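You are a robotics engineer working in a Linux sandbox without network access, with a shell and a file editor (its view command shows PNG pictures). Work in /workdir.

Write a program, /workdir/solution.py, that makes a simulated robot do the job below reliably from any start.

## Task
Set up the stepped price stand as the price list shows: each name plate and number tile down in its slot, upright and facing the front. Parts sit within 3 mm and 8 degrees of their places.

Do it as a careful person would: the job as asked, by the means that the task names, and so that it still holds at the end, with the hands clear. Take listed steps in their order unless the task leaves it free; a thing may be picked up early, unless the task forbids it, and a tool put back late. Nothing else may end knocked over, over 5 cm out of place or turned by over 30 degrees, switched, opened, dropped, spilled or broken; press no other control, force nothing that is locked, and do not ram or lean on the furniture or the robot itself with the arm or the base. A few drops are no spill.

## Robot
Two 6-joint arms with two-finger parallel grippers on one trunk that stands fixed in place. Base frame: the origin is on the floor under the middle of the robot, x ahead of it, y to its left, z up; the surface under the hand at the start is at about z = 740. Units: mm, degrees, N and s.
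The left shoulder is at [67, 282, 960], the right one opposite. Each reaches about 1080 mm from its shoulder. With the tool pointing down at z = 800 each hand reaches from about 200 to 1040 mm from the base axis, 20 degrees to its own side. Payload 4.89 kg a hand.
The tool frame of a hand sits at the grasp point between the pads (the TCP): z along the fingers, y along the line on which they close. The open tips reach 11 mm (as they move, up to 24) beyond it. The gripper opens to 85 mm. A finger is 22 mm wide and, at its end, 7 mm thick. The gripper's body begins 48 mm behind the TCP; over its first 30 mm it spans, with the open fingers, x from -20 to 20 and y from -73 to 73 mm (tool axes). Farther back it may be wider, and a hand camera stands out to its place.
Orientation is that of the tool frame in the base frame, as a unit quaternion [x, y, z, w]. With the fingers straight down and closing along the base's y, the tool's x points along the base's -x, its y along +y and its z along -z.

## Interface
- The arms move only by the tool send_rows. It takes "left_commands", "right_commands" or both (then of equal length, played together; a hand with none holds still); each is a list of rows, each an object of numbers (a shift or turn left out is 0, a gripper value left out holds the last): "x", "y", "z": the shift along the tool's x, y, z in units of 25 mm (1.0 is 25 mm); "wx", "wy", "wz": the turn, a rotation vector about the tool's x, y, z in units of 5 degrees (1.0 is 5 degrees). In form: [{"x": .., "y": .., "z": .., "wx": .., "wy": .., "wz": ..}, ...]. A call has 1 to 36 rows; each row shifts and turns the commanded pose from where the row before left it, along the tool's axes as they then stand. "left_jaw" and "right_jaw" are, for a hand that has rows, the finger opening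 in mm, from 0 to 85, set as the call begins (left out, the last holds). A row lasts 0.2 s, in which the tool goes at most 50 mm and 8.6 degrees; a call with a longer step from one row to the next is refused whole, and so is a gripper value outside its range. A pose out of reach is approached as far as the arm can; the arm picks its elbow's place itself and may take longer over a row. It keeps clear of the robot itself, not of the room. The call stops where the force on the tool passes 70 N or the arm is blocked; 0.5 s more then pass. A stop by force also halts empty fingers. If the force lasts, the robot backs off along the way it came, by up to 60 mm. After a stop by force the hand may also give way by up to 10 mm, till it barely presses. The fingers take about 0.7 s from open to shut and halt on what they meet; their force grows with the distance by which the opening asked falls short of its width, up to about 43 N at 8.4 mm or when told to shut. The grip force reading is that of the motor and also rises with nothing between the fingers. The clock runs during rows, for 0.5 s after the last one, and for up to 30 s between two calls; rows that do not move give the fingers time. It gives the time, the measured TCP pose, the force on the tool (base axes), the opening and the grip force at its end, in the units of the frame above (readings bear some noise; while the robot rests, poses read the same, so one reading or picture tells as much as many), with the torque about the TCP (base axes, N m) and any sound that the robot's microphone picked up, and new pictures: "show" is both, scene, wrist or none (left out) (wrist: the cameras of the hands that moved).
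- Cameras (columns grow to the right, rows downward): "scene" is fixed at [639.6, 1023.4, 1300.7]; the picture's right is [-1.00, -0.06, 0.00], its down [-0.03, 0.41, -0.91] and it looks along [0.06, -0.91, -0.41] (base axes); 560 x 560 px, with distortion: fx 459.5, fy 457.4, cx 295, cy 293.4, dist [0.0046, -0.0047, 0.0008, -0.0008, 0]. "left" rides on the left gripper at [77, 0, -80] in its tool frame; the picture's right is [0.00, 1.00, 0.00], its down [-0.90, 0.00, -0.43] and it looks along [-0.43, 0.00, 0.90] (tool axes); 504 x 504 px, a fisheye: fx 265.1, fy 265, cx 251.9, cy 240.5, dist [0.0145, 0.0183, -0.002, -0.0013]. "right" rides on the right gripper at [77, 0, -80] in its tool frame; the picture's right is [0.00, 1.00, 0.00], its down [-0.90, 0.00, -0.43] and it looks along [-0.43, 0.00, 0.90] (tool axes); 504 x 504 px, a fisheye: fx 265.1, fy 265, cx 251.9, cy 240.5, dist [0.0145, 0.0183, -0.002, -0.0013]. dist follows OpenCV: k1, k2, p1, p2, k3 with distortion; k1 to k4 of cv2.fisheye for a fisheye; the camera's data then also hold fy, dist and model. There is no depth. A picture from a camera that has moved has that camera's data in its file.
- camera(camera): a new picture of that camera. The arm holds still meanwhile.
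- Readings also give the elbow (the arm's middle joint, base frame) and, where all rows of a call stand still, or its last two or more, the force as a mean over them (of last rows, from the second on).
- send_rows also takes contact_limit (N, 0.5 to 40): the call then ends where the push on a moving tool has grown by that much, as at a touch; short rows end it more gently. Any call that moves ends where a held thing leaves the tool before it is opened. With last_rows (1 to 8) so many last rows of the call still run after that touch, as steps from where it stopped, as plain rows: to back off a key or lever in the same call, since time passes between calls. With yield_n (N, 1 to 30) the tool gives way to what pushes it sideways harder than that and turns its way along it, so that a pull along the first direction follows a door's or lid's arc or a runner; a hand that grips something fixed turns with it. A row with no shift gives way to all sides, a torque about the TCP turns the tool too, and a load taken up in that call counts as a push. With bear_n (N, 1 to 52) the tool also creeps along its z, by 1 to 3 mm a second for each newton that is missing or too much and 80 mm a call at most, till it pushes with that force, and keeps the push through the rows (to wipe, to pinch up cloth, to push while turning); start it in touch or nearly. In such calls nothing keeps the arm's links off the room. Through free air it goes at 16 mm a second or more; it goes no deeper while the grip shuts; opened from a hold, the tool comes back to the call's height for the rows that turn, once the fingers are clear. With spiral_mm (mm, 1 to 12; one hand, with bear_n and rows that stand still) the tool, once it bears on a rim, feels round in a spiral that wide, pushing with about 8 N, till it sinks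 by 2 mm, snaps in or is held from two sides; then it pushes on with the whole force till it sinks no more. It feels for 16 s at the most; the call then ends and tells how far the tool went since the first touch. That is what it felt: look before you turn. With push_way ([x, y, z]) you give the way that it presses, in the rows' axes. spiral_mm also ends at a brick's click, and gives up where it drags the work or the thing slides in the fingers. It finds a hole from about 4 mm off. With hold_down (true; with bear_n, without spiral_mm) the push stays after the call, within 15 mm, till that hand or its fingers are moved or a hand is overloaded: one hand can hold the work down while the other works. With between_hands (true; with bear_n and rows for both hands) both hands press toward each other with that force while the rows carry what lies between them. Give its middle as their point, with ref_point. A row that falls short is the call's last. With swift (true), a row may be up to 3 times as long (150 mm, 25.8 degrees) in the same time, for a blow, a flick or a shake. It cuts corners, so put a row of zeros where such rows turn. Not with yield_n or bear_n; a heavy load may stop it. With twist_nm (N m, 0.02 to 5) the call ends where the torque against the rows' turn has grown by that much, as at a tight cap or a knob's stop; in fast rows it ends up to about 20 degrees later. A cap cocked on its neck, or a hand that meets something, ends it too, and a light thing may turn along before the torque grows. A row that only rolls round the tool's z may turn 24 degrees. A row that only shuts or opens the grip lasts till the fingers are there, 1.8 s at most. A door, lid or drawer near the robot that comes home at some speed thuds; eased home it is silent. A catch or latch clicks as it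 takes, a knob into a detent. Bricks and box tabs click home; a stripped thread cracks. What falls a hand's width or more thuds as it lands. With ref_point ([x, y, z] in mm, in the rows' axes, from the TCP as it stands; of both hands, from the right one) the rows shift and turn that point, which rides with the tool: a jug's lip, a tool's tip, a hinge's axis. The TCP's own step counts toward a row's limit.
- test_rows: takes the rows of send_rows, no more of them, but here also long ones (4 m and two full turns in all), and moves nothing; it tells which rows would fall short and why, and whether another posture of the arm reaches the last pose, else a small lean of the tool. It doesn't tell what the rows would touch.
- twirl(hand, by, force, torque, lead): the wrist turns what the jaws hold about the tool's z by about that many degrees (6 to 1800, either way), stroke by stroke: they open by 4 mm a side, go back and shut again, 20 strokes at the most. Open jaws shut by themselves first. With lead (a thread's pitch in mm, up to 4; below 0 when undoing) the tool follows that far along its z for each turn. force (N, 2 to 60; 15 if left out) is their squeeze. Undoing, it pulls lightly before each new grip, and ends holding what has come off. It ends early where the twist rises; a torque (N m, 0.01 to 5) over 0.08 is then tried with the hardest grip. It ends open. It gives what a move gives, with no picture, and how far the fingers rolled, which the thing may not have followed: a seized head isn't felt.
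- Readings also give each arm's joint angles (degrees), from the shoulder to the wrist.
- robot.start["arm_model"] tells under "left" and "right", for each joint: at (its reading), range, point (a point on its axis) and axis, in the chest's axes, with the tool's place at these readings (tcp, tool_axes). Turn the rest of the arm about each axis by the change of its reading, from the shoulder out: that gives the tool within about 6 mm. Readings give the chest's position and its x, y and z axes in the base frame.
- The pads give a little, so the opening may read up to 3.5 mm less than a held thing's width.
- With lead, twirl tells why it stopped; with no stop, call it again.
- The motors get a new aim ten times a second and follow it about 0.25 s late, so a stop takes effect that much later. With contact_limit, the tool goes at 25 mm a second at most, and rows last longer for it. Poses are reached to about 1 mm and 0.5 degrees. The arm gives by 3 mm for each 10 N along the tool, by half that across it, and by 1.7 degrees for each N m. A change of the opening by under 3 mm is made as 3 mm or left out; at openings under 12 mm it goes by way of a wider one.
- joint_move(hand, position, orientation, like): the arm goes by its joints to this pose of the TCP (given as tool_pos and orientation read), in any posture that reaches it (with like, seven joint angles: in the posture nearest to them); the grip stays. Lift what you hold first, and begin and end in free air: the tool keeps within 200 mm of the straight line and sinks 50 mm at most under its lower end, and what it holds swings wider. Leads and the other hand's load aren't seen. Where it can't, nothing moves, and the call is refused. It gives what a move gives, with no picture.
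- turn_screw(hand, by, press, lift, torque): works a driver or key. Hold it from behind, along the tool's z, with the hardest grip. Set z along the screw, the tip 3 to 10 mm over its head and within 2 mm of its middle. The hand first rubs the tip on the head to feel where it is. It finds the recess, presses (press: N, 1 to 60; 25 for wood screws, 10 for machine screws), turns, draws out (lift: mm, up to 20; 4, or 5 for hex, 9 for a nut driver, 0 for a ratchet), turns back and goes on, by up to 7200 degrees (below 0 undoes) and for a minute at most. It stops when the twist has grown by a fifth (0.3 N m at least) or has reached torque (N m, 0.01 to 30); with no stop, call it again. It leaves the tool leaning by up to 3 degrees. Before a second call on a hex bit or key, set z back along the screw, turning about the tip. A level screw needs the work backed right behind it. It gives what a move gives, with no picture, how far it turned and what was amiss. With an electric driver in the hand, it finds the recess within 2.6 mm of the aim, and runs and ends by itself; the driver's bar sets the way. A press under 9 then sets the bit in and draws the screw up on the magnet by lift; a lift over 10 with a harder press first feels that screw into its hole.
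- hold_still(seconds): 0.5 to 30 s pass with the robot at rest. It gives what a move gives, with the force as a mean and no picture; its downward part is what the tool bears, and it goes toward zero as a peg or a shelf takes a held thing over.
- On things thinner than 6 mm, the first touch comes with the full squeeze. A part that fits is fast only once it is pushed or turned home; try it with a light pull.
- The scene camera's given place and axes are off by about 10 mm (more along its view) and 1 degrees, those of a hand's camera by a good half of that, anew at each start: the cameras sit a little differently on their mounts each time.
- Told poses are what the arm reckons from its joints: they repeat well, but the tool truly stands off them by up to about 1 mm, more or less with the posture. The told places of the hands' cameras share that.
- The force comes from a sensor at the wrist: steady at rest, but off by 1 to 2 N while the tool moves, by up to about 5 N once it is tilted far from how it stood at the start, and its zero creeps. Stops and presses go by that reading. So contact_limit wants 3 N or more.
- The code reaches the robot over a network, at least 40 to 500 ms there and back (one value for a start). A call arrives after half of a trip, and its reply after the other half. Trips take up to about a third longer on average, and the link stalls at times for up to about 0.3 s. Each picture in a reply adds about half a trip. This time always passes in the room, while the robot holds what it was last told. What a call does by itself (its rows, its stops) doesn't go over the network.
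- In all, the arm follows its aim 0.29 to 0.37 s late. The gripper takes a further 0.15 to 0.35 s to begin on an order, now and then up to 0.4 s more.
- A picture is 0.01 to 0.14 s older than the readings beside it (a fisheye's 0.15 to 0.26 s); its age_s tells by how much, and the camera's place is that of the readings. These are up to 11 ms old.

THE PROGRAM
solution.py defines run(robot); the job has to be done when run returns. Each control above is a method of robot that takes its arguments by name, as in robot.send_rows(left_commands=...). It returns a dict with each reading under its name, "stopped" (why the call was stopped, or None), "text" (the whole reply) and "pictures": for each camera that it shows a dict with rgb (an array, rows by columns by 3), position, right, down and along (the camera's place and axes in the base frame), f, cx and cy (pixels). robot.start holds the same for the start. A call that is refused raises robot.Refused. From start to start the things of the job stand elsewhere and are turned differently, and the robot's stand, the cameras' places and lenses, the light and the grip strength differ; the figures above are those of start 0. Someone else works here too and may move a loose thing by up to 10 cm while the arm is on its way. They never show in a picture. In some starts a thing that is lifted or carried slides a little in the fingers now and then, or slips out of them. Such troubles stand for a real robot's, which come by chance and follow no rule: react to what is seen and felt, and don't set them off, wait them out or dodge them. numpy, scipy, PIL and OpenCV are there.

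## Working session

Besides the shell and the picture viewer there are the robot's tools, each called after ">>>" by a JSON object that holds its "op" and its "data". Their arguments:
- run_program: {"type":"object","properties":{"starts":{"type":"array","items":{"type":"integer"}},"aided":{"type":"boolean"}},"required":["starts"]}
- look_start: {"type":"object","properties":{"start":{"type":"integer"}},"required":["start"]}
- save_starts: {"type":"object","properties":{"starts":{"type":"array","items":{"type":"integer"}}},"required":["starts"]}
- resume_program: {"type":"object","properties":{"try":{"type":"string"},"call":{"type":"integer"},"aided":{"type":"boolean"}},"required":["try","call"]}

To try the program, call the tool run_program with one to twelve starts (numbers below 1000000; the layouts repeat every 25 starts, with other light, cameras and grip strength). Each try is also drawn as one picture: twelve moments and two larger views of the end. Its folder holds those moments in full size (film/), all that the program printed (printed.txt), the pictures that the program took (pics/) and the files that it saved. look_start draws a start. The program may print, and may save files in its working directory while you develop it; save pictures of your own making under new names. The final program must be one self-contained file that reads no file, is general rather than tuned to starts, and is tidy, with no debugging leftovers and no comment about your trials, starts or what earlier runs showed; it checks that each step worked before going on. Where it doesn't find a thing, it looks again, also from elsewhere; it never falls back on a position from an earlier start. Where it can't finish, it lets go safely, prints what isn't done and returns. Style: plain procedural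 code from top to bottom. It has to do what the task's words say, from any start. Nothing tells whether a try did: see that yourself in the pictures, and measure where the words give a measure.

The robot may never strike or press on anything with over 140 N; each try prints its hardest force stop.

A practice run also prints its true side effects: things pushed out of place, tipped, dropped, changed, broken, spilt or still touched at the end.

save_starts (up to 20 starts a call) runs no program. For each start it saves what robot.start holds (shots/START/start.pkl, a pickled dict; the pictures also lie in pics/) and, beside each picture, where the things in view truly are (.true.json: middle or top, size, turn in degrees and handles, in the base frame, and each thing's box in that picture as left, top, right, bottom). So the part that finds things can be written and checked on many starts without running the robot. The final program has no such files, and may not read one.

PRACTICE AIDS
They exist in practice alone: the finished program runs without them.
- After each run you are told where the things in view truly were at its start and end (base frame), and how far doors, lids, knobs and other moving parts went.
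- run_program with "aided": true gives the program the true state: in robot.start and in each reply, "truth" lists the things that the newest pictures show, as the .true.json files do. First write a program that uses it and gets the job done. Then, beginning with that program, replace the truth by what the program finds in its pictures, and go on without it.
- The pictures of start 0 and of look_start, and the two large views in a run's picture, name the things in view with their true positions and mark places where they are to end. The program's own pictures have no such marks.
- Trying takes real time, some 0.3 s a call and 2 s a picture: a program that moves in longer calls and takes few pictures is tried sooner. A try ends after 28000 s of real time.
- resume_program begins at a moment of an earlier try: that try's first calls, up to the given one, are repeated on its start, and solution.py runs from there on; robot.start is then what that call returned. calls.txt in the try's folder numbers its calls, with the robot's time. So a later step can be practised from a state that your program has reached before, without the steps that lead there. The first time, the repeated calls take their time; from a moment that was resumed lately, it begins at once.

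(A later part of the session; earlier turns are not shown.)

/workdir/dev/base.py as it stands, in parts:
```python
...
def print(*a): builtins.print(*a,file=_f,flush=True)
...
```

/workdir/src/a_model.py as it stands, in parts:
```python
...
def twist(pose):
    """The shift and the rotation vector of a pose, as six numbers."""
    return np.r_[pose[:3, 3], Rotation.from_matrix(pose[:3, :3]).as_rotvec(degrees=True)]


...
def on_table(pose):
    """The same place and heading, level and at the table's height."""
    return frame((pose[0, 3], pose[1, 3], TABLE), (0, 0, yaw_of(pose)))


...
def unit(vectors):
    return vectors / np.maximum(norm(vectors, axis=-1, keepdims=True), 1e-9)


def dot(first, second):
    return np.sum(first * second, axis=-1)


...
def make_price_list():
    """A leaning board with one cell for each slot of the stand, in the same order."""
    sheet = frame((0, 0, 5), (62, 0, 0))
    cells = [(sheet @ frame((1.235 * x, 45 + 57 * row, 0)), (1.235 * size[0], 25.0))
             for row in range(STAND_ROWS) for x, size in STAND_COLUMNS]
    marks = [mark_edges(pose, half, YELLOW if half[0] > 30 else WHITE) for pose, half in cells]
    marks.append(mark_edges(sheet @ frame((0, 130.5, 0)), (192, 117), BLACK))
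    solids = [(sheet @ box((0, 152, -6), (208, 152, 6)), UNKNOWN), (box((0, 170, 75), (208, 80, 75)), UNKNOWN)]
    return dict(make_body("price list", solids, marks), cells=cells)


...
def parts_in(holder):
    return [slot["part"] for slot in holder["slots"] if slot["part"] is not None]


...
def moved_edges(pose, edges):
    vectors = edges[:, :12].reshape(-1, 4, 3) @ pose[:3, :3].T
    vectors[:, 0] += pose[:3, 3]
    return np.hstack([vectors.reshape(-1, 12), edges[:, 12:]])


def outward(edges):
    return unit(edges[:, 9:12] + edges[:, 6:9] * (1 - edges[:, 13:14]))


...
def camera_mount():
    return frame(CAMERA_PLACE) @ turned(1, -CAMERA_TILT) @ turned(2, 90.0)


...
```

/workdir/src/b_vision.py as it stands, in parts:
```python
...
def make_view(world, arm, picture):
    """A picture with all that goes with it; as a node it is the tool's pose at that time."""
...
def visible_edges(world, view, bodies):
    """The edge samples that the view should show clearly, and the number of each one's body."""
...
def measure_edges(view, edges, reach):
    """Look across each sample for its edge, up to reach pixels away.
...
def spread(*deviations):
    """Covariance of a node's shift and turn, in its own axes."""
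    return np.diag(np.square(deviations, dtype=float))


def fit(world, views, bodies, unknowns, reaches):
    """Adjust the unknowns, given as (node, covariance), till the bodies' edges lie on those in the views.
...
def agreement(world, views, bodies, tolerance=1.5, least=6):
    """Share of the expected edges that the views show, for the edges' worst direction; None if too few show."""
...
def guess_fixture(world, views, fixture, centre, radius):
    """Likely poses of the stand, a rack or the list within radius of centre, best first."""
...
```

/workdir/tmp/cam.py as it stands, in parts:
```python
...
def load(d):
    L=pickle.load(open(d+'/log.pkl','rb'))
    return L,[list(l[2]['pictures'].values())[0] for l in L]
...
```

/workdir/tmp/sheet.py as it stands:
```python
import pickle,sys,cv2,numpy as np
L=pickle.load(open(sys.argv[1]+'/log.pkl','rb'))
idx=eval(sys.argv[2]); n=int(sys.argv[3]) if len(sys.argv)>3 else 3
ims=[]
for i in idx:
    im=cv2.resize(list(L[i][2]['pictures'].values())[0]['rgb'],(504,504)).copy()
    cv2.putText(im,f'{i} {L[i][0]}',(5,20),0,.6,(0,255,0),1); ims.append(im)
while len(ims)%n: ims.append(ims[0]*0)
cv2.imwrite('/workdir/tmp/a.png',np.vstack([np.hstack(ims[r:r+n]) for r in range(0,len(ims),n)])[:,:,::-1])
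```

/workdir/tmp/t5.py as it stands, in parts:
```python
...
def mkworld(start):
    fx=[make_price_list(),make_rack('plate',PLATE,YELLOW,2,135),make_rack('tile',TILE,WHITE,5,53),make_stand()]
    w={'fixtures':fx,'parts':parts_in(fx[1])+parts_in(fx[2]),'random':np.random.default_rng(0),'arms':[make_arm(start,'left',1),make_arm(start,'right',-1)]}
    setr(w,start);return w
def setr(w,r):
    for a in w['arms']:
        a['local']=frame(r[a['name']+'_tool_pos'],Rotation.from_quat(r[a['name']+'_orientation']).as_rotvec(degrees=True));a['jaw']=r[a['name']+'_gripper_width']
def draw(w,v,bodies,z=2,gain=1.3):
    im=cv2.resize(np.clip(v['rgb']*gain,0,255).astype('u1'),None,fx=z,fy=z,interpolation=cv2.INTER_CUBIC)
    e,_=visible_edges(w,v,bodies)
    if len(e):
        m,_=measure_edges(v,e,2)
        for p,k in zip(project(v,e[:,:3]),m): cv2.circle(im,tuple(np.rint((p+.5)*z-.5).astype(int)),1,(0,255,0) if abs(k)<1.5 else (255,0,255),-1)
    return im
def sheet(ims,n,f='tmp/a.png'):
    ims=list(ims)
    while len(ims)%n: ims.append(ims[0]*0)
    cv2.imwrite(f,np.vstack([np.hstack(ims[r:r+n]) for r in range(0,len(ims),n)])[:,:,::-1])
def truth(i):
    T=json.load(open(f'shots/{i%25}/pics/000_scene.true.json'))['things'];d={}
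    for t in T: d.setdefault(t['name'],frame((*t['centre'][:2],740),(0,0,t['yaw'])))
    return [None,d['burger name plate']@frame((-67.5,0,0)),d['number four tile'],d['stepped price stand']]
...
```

View /workdir/tmp/a.png

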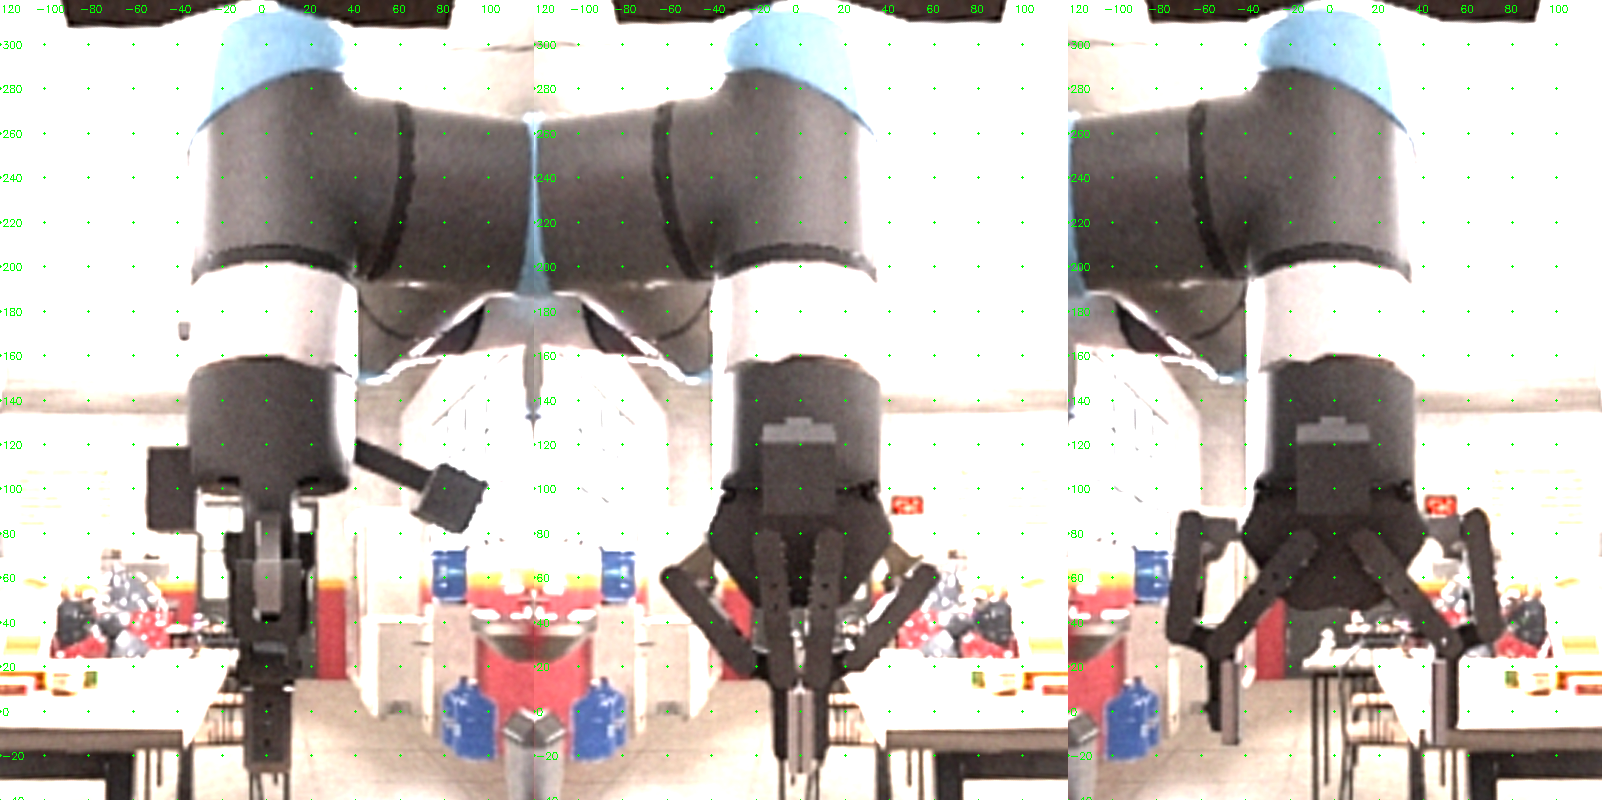

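```bash
cd /workdir; python3 tmp/sheet.py runs/008_start21 "[0,1,4,5,8,9,12,13,14]"; cat dev/e4.py
```

```text
def main(robot):
    st=thing(robot.start,'stepped')[0]; c=np.array(st['centre']);c[2]=740;Y=st['yaw'];A=Rz(Y)
    t=thing(robot.start,'number four')[0];c2=np.array(t['centre']);c2[2]=740;Y2=t['yaw'];B=Rz(Y2)
    t=thing(robot.start,'burger')[0];Y3=t['yaw'];C=Rz(Y3);c3=np.array(t['centre'])-C@[67,0,32]
    def look(h,p,R,tag,**k):
        go(h,p,R,**k);S.r=robot.hold_still(seconds=.6);snap(h,tag)
    go('right',[360,-700,1150],down(135))
    h='left'
    go(h,c+A@[0,-60,320],down(Y-90))
    for loc,yaw,tilt in [((0,-40,220),-90,0),((40,0,190),0,0),((0,0,190),-180,0),((40,-60,160),-90,0)]: look(h,c+A@loc,down(Y+yaw,tilt),'stand')
    go(h,c+A@[0,-60,250],down(Y-90));go(h,c3+[0,0,250])
    for loc,yaw,tilt in [((0,0,220),-90,0),((0,0,160),0,0),((0,-50,120),-90,15),((30,0,200),-150,0)]: look(h,c3+C@loc,down(Y3+yaw,tilt),'plates')
    go(h,c3+[0,0,250],down(Y3-90));go(h,c2+[0,0,250])
    for loc,yaw,tilt in [((0,0,220),-90,0),((0,0,160),0,0),((0,-50,120),-90,15),((30,0,200),-180,0)]: look(h,c2+B@loc,down(Y2+yaw,tilt),'tiles')
    for loc,yaw,tilt in [((0,60,260),-90,30),((-100,60,240),-110,30),((80,80,240),-70,30),((0,150,330),-90,10)]: look(h,c2+B@loc,down(Y2+yaw,tilt),'list')
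    go(h,[480,200,1150],down(180))
    go(h,[480,20,1150],down(90,64.5))
    for yaw,jaw in [(180,85),(180,0),(90,0),(90,30),(90,60),(90,85)]:
        go('right',[480,-200,1060],down(yaw),jaw=jaw);S.r=robot.hold_still(seconds=1);snap(h,'hand')
```

View /workdir/tmp/a.png

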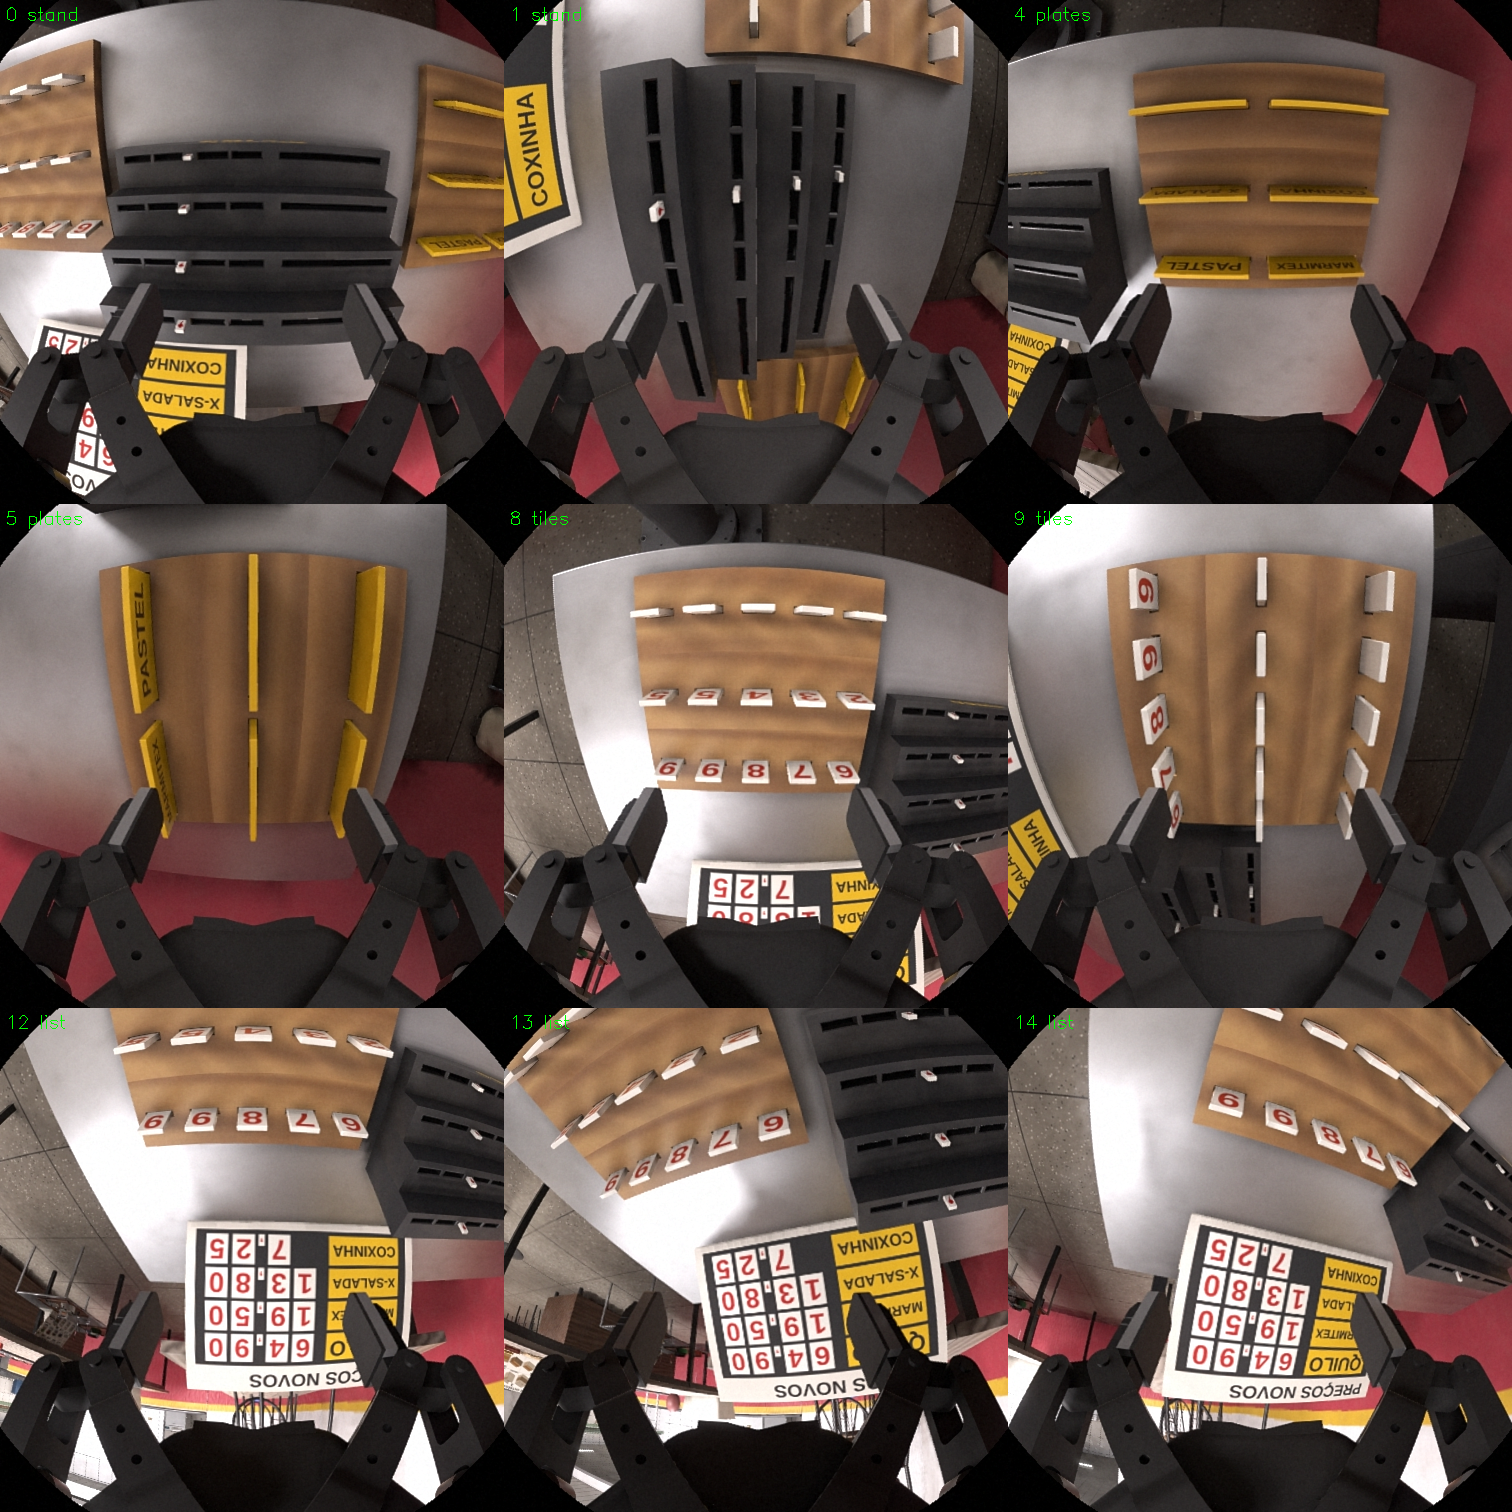

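```bash
cd /workdir; cat > tmp/t6.py <<'E'
exec(open('tmp/t5.py').read().split("if __name__")[0])
np.set_printoptions(suppress=True,precision=2,linewidth=160)
L=pickle.load(open('runs/008_start21/log.pkl','rb'))
s=pickle.load(open('shots/21/start.pkl','rb'));w=mkworld(s);a=w['arms'][0]
V=[]
for e in L[:16]:
    setr(w,e[3]);V.append(make_view(w,a,e[2]['pictures']['left']))
    if len(V)<3: print(twist(inv(a['local'])@V[-1]['local']))
li,pr,tr,st=w['fixtures']
T=truth(21)
for f,vs in ((li,V[12:16]),(tr,V[8:10]),(pr,V[4:6]),(st,V[0:2])):
    t0=time.time()
    g=guess_fixture(w,vs,f,np.array([600,400]),700);f['local']=g[0]
    print(f['name'],twist(g[0]),time.time()-t0)
for t in T[1:]: print(twist(t))
t0=time.time()
fit(w,V[:4],[st],[(st,spread(10,10,1,.2,.2,5)),(a['mount'],spread(5,5,5,.6,.6,.6))],(8,6,4,3,2,1.5,1.5))
print(twist(st['local']),twist(inv(camera_mount())@a['mount']['local']),time.time()-t0,agreement(w,V[:4],[st]))
for f,vs in ((tr,V[8:12]),(pr,V[4:8]),(li,V[12:16])):
    t0=time.time()
    fit(w,vs,[f]+parts_in(f),[(f,spread(10,10,1,.2,.2,5) if f is not li else spread(10,10,10,3,1,5))],(8,6,4,3,2,1.5,1.5))
    print(f['name'],twist(f['local']),twist(inv(on_table(f['local']))@f['local']),time.time()-t0,agreement(w,vs,[f]),[round(agreement(w,vs,[p]),2) for p in parts_in(f)])
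B=w['fixtures']+w['parts']
sheet([draw(w,V[i],B) for i in (1,9,5,12)],2)
E
python3 tmp/t6.py
```

```text
[-0.34  0.09 -0.13 -0.    0.02 -0.02]
[-0.   -0.37  0.    0.01  0.08  0.03]
price list [722.21 314.64 740.    -0.    -0.   -91.57] 1.5771520137786865
tile rack [427.09 215.49 740.     0.     0.    89.38] 0.5473446846008301
plate rack [438.8  871.78 740.     0.     0.   -85.52] 0.5233280658721924
stand [515.56 529.5  740.     0.     0.   -89.11] 0.7803635597229004
[441.29 874.34 740.     0.     0.   -86.  ]
[429. 219. 740.   0.   0. -90.]
[517. 533. 740.   0.   0. -90.]
[517.36 532.89 739.91   0.01   0.12 -90.2 ] [ 0.1   2.44 -1.03 -0.57 -0.06  0.26] 0.07737183570861816 0.8036182425678956
tile rack [429.52 218.6  739.42   0.22  -0.31  89.25] [ 0.    0.   -0.58 -0.06 -0.33 -0.  ] 0.07050752639770508 0.9801587301587302 [np.float64(0.59), np.float64(0.9), np.float64(0.94), np.float64(1.0), np.float64(1.0), np.float64(0.75), np.float64(0.77), np.float64(1.0), np.float64(1.0), np.float64(1.0), np.float64(0.66), np.float64(0.96), np.float64(0.9), np.float64(1.0), np.float64(0.98)]
plate rack [441.55 873.62 738.65  -0.07   0.15 -86.04] [ 0.    0.   -1.35 -0.14  0.05  0.  ] 0.05098295211791992 0.9279710144927535 [np.float64(0.95), np.float64(0.89), np.float64(0.98), np.float64(0.97), np.float64(0.98), np.float64(0.97)]
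price list [731.89 315.67 741.05  -0.87   1.91 -90.96] [ 0.    0.    1.05 -1.77  0.65  0.01] 0.07515597343444824 0.9264853897928926 []
```

View /workdir/tmp/a.png

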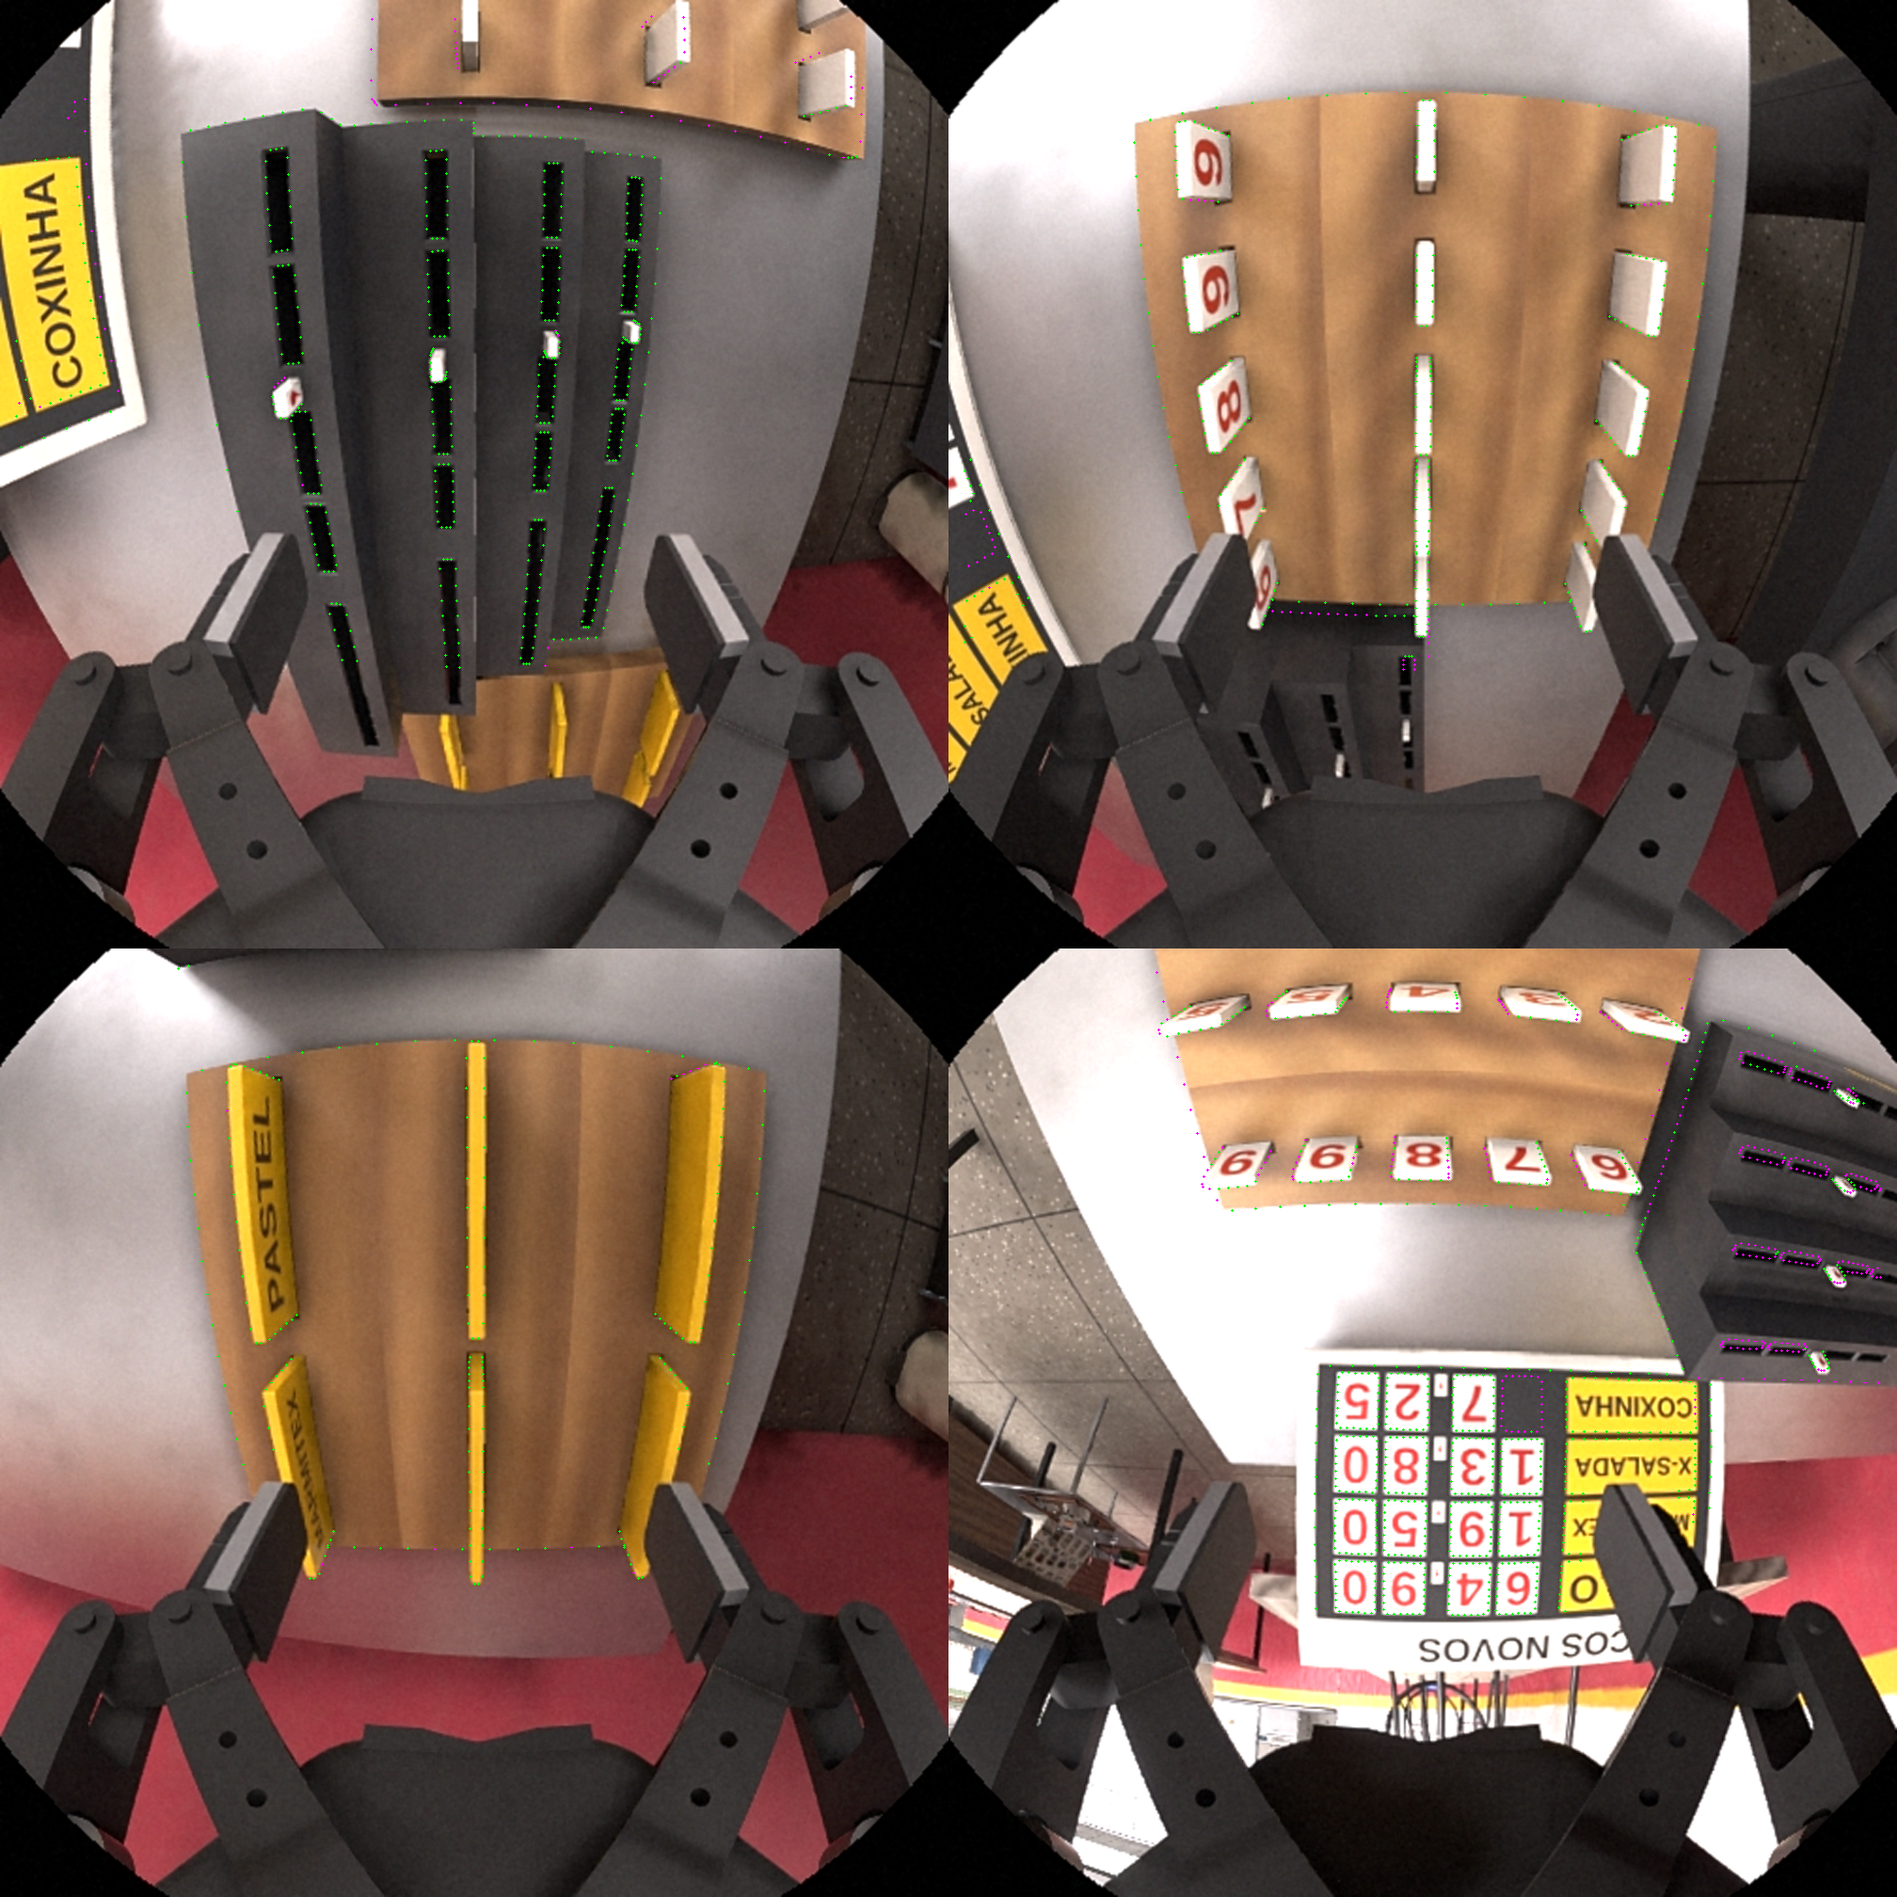

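```bash
cd /workdir; cat > tmp/t7.py <<'E'
exec(open('tmp/t6.py').read().split("B=w[")[0])
B=w['fixtures']+w['parts']
t0=time.time()
U=[(f,spread(10,10,1,.2,.2,5)) for f in (st,tr,pr)]+[(li,spread(10,10,10,3,1,5)),(a['mount'],spread(5,5,5,.6,.6,.6))]
U+=[(v,spread(.6,.6,.6,.12,.12,.12)) for v in V]+[(p,spread(1.5,.3,.05,1,.05,.5)) for p in w['parts']]
V0=[v['local'] for v in V]
fit(w,V,B,U,(4,3,2,1.5,1.5))
print(time.time()-t0)
for f in w['fixtures']: print(f['name'],twist(f['local']),twist(inv(on_table(f['local']))@f['local']),agreement(w,V,[f]))
print(twist(inv(camera_mount())@a['mount']['local']))
for v,v0 in zip(V,V0):
    e,o=visible_edges(w,v,B);m,_=measure_edges(v,e,2)
    print(twist(inv(v0)@v['local']),len(m),np.isnan(m).mean().round(2),np.nanmedian(np.abs(m)).round(2),[np.nanmedian(m[(e[:,12]==c)&(e[:,13]==fl)]).round(2) for c,fl in ((0,0),(0,1),(1,0),(2,0),(3,0))])
for p in w['parts']: print(twist(inv(p['slot']['local'])@p['local']))
sheet([draw(w,V[i],B) for i in (1,12)],2)
E
python3 -W ignore tmp/t7.py | tail -44 | sed 's/np.float64//g'
```

```text
price list [731.89 315.67 741.05  -0.87   1.91 -90.96] [ 0.    0.    1.05 -1.77  0.65  0.01] 0.07416892051696777 0.9264853897928926 []
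0.8953256607055664
price list [729.73 315.5  741.4   -1.31   1.58 -90.91] [ 0.    0.    1.4  -1.84  0.16  0.  ] 0.9261431354121272
plate rack [441.61 873.46 739.22  -0.21   0.02 -85.58] [ 0.    0.   -0.78 -0.15 -0.12 -0.  ] 0.9207768975210836
tile rack [429.28 218.36 739.24   0.12  -0.09  89.73] [ 0.    0.   -0.76  0.02 -0.13  0.  ] 0.7750712619849702
stand [517.38 532.25 739.82  -0.22   0.   -89.76] [ 0.    0.   -0.18 -0.14 -0.14 -0.  ] 0.8695689973410089
[-0.32  2.52 -0.82 -0.57  0.02 -0.22]
[ 0.28 -0.1   0.12  0.07 -0.09  0.02] 757 0.07 0.27 [(-0.15), (0.13), (-0.16), (0.13), (-0.06)]
[ 0.35 -0.39 -0.4  -0.1   0.11  0.04] 601 0.06 0.3 [(-0.11), (0.17), (-0.52), (nan), (-0.14)]
[-0.44  0.11 -0.23 -0.13 -0.04  0.01] 550 0.09 0.25 [(-0.12), (0.13), (-0.78), (nan), (0.19)]
[-0.28 -0.26  0.01  0.09 -0.01  0.07] 550 0.11 0.21 [(-0.08), (-0.03), (-0.12), (-0.18), (-0.09)]
[-0.21  0.04 -0.26  0.   -0.05 -0.05] 303 0.0 0.23 [(0.04), (-0.27), (nan), (0.0), (0.04)]
[-0.3  -0.13 -0.53 -0.01  0.12 -0.03] 200 0.01 0.28 [(0.41), (nan), (nan), (-0.13), (0.04)]
[ 0.27 -0.38 -0.82 -0.07 -0.02 -0.07] 187 0.03 0.24 [(-0.15), (-0.25), (nan), (-0.11), (-0.0)]
[ 0.24  0.24 -0.42 -0.05 -0.11 -0.09] 246 0.0 0.2 [(0.0), (-0.18), (nan), (-0.12), (0.04)]
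[ 0.1   0.15  0.36  0.13  0.02 -0.01] 592 0.03 0.22 [(0.21), (-0.15), (-0.19), (nan), (0.04)]
[-0.08  0.38  0.13  0.01  0.09 -0.03] 365 0.06 0.19 [(-0.18), (0.21), (-0.14), (nan), (0.11)]
[ 0.18  0.03 -0.02  0.    0.14  0.02] 371 0.09 0.21 [(0.04), (-0.06), (-0.17), (nan), (-0.09)]
[-0.04 -0.15  0.03 -0.01 -0.04 -0.  ] 416 0.06 0.21 [(0.08), (0.34), (-0.17), (nan), (0.07)]
[ 0.29 -0.01  0.19  0.04 -0.04  0.03] 1063 0.05 0.27 [(-0.09), (-0.18), (-0.22), (nan), (0.06)]
[ 0.26 -0.49  0.16  0.05 -0.21  0.11] 1030 0.07 0.28 [(0.2), (-0.06), (-0.25), (nan), (-0.16)]
[-0.13  0.76  0.79 -0.06 -0.05 -0.06] 896 0.06 0.3 [(-0.42), (0.0), (-0.12), (nan), (0.15)]
[-0.47  0.19  0.88  0.05  0.17  0.01] 1134 0.04 0.28 [(-0.12), (0.02), (-0.23), (nan), (-0.12)]
[ 0.79 -0.4  -0.01  0.51 -0.    0.25]
[-0.45 -0.45 -0.01  0.35  0.01  0.04]
[ 0.89 -0.13 -0.   -0.83 -0.   -0.01]
[ 0.03  0.09 -0.   -0.75 -0.    0.34]
[ 0.09  0.16 -0.01  0.22  0.   -0.8 ]
[-0.06  0.11 -0.   -0.64 -0.   -0.  ]
[ 0.23  0.06  0.   -0.36  0.    0.25]
[-0.11 -0.08 -0.01 -0.57  0.    0.22]
[-0.32 -0.01  0.   -0.3   0.   -0.1 ]
[-0.34 -0.07 -0.   -0.66 -0.   -0.38]
[-0.18  0.14 -0.01 -0.17 -0.   -0.17]
[ 0.24  0.12  0.   -0.1   0.    0.14]
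[ 0.04  0.06 -0.    0.13  0.   -0.1 ]
[-0.16 -0.05 -0.01 -0.22  0.   -0.02]
[-0.12 -0.02 -0.   -0.03 -0.    0.  ]
[-0.03 -0.04 -0.01  0.04 -0.   -0.25]
[ 0.16  0.04 -0.   -0.14 -0.   -0.27]
[-0.12  0.09 -0.01  0.15  0.    0.07]
[ 0.06 -0.04 -0.01 -0.11  0.    0.21]
[-0.23  0.03 -0.    0.22 -0.   -0.1 ]
[ 0.07  0.04 -0.01  0.3  -0.    0.03]
```

View /workdir/tmp/a.png

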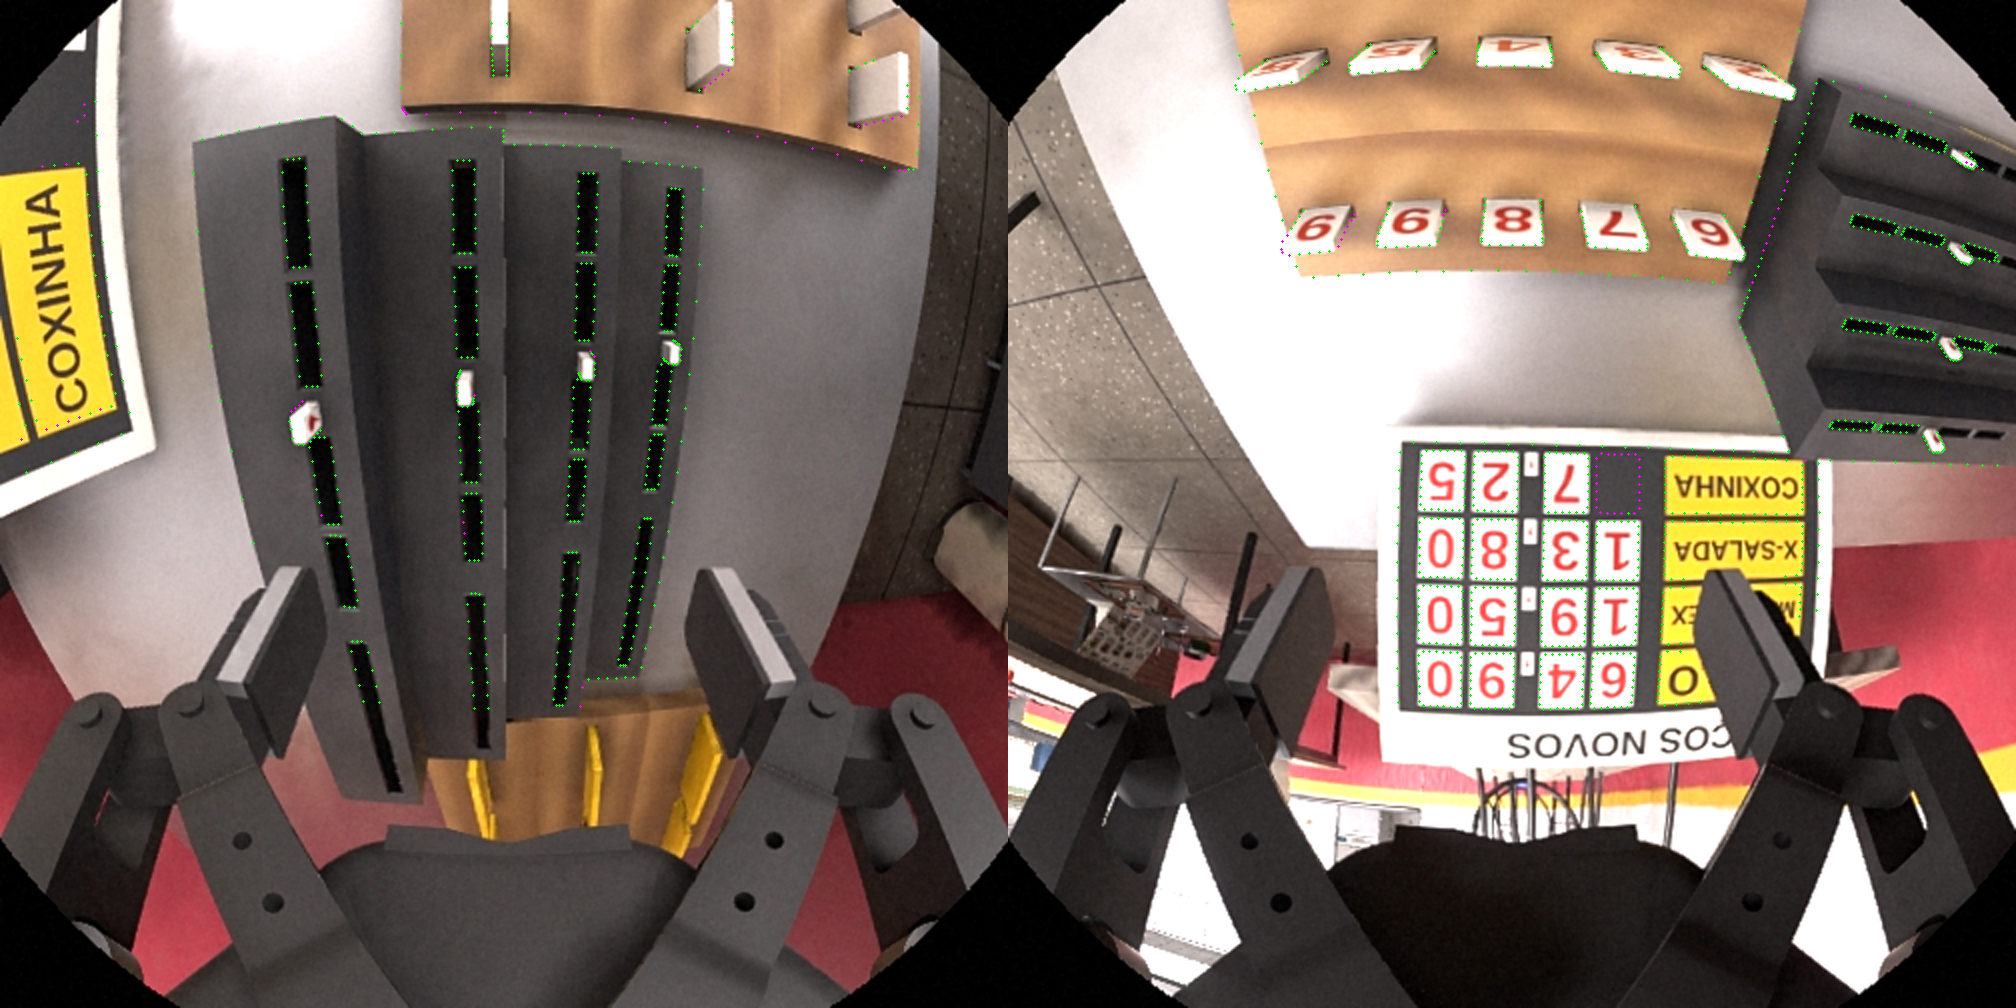

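```bash
cd /workdir; sed -i 's/sheet = frame((0, 0, 5), (62, 0, 0))/sheet = frame((0, 0, 6.5), (60, 0, 0))/' src/a_model.py; cat > tmp/t8.py <<'E'
exec(open('tmp/t7.py').read().split("for v,v0")[0])
from collections import defaultdict
D=defaultdict(list)
for v in V:
  for body in (st,li):
    e,o=visible_edges(w,v,[body])
    if not len(e): continue
    m,g=measure_edges(v,e,3.5)
    mm=m/np.abs(dot(g,outward(e)))
    el=moved_edges(inv(body['local']),e)
    for x,k,gg in zip(el,m,g):
        if np.isnan(k): continue
        n=unit(gg@body['local'][:3,:3])
        if body is st and x[12]==1: D['comma'].append([*np.maximum(n,0),*np.maximum(-n,0),k/norm(gg)])
        if body is li:
            o=outward(x[None])[0]
            D[('list',int(x[12]),int(round(o[0])),int(round(o[2])))].append(k/abs(gg@body['local'][:3,:3]@o))
A=np.array(D.pop('comma'));print(np.linalg.lstsq(A[:,:6],A[:,6],rcond=None)[0],len(A))
for k in sorted(D): print(k,len(D[k]),np.median(D[k]).round(2))
E
python3 -W ignore tmp/t8.py | tail -18
```

```text
0.8966999053955078
price list [729.78 315.54 740.02   0.24   0.04 -90.91] [ 0.    0.    0.02  0.13  0.17 -0.  ] 0.9271137779725487
plate rack [441.61 873.46 739.23  -0.2    0.03 -85.58] [ 0.   -0.   -0.77 -0.15 -0.11 -0.  ] 0.9207768975210836
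tile rack [429.28 218.36 739.26   0.12  -0.08  89.73] [ 0.    0.   -0.74  0.02 -0.13  0.  ] 0.7754599637211712
stand [517.38 532.24 739.81  -0.22  -0.   -89.76] [ 0.    0.   -0.19 -0.14 -0.14 -0.  ] 0.8695727793590854
[-0.31  2.5  -0.83 -0.57  0.02 -0.22]
[-1.   -0.46 -0.04 -0.5  -0.49  0.  ] 451
('list', 0, -1, 0) 45 -0.6
('list', 0, 0, -1) 106 0.36
('list', 0, 1, 0) 60 -0.28
('list', 1, -1, 0) 406 0.32
('list', 1, 0, -1) 377 0.6
('list', 1, 0, 1) 291 0.66
('list', 1, 1, 0) 412 0.45
('list', 2, -1, 0) 72 1.95
('list', 2, 0, -1) 155 -0.55
('list', 2, 0, 1) 92 -0.26
('list', 2, 1, 0) 113 0.06
```

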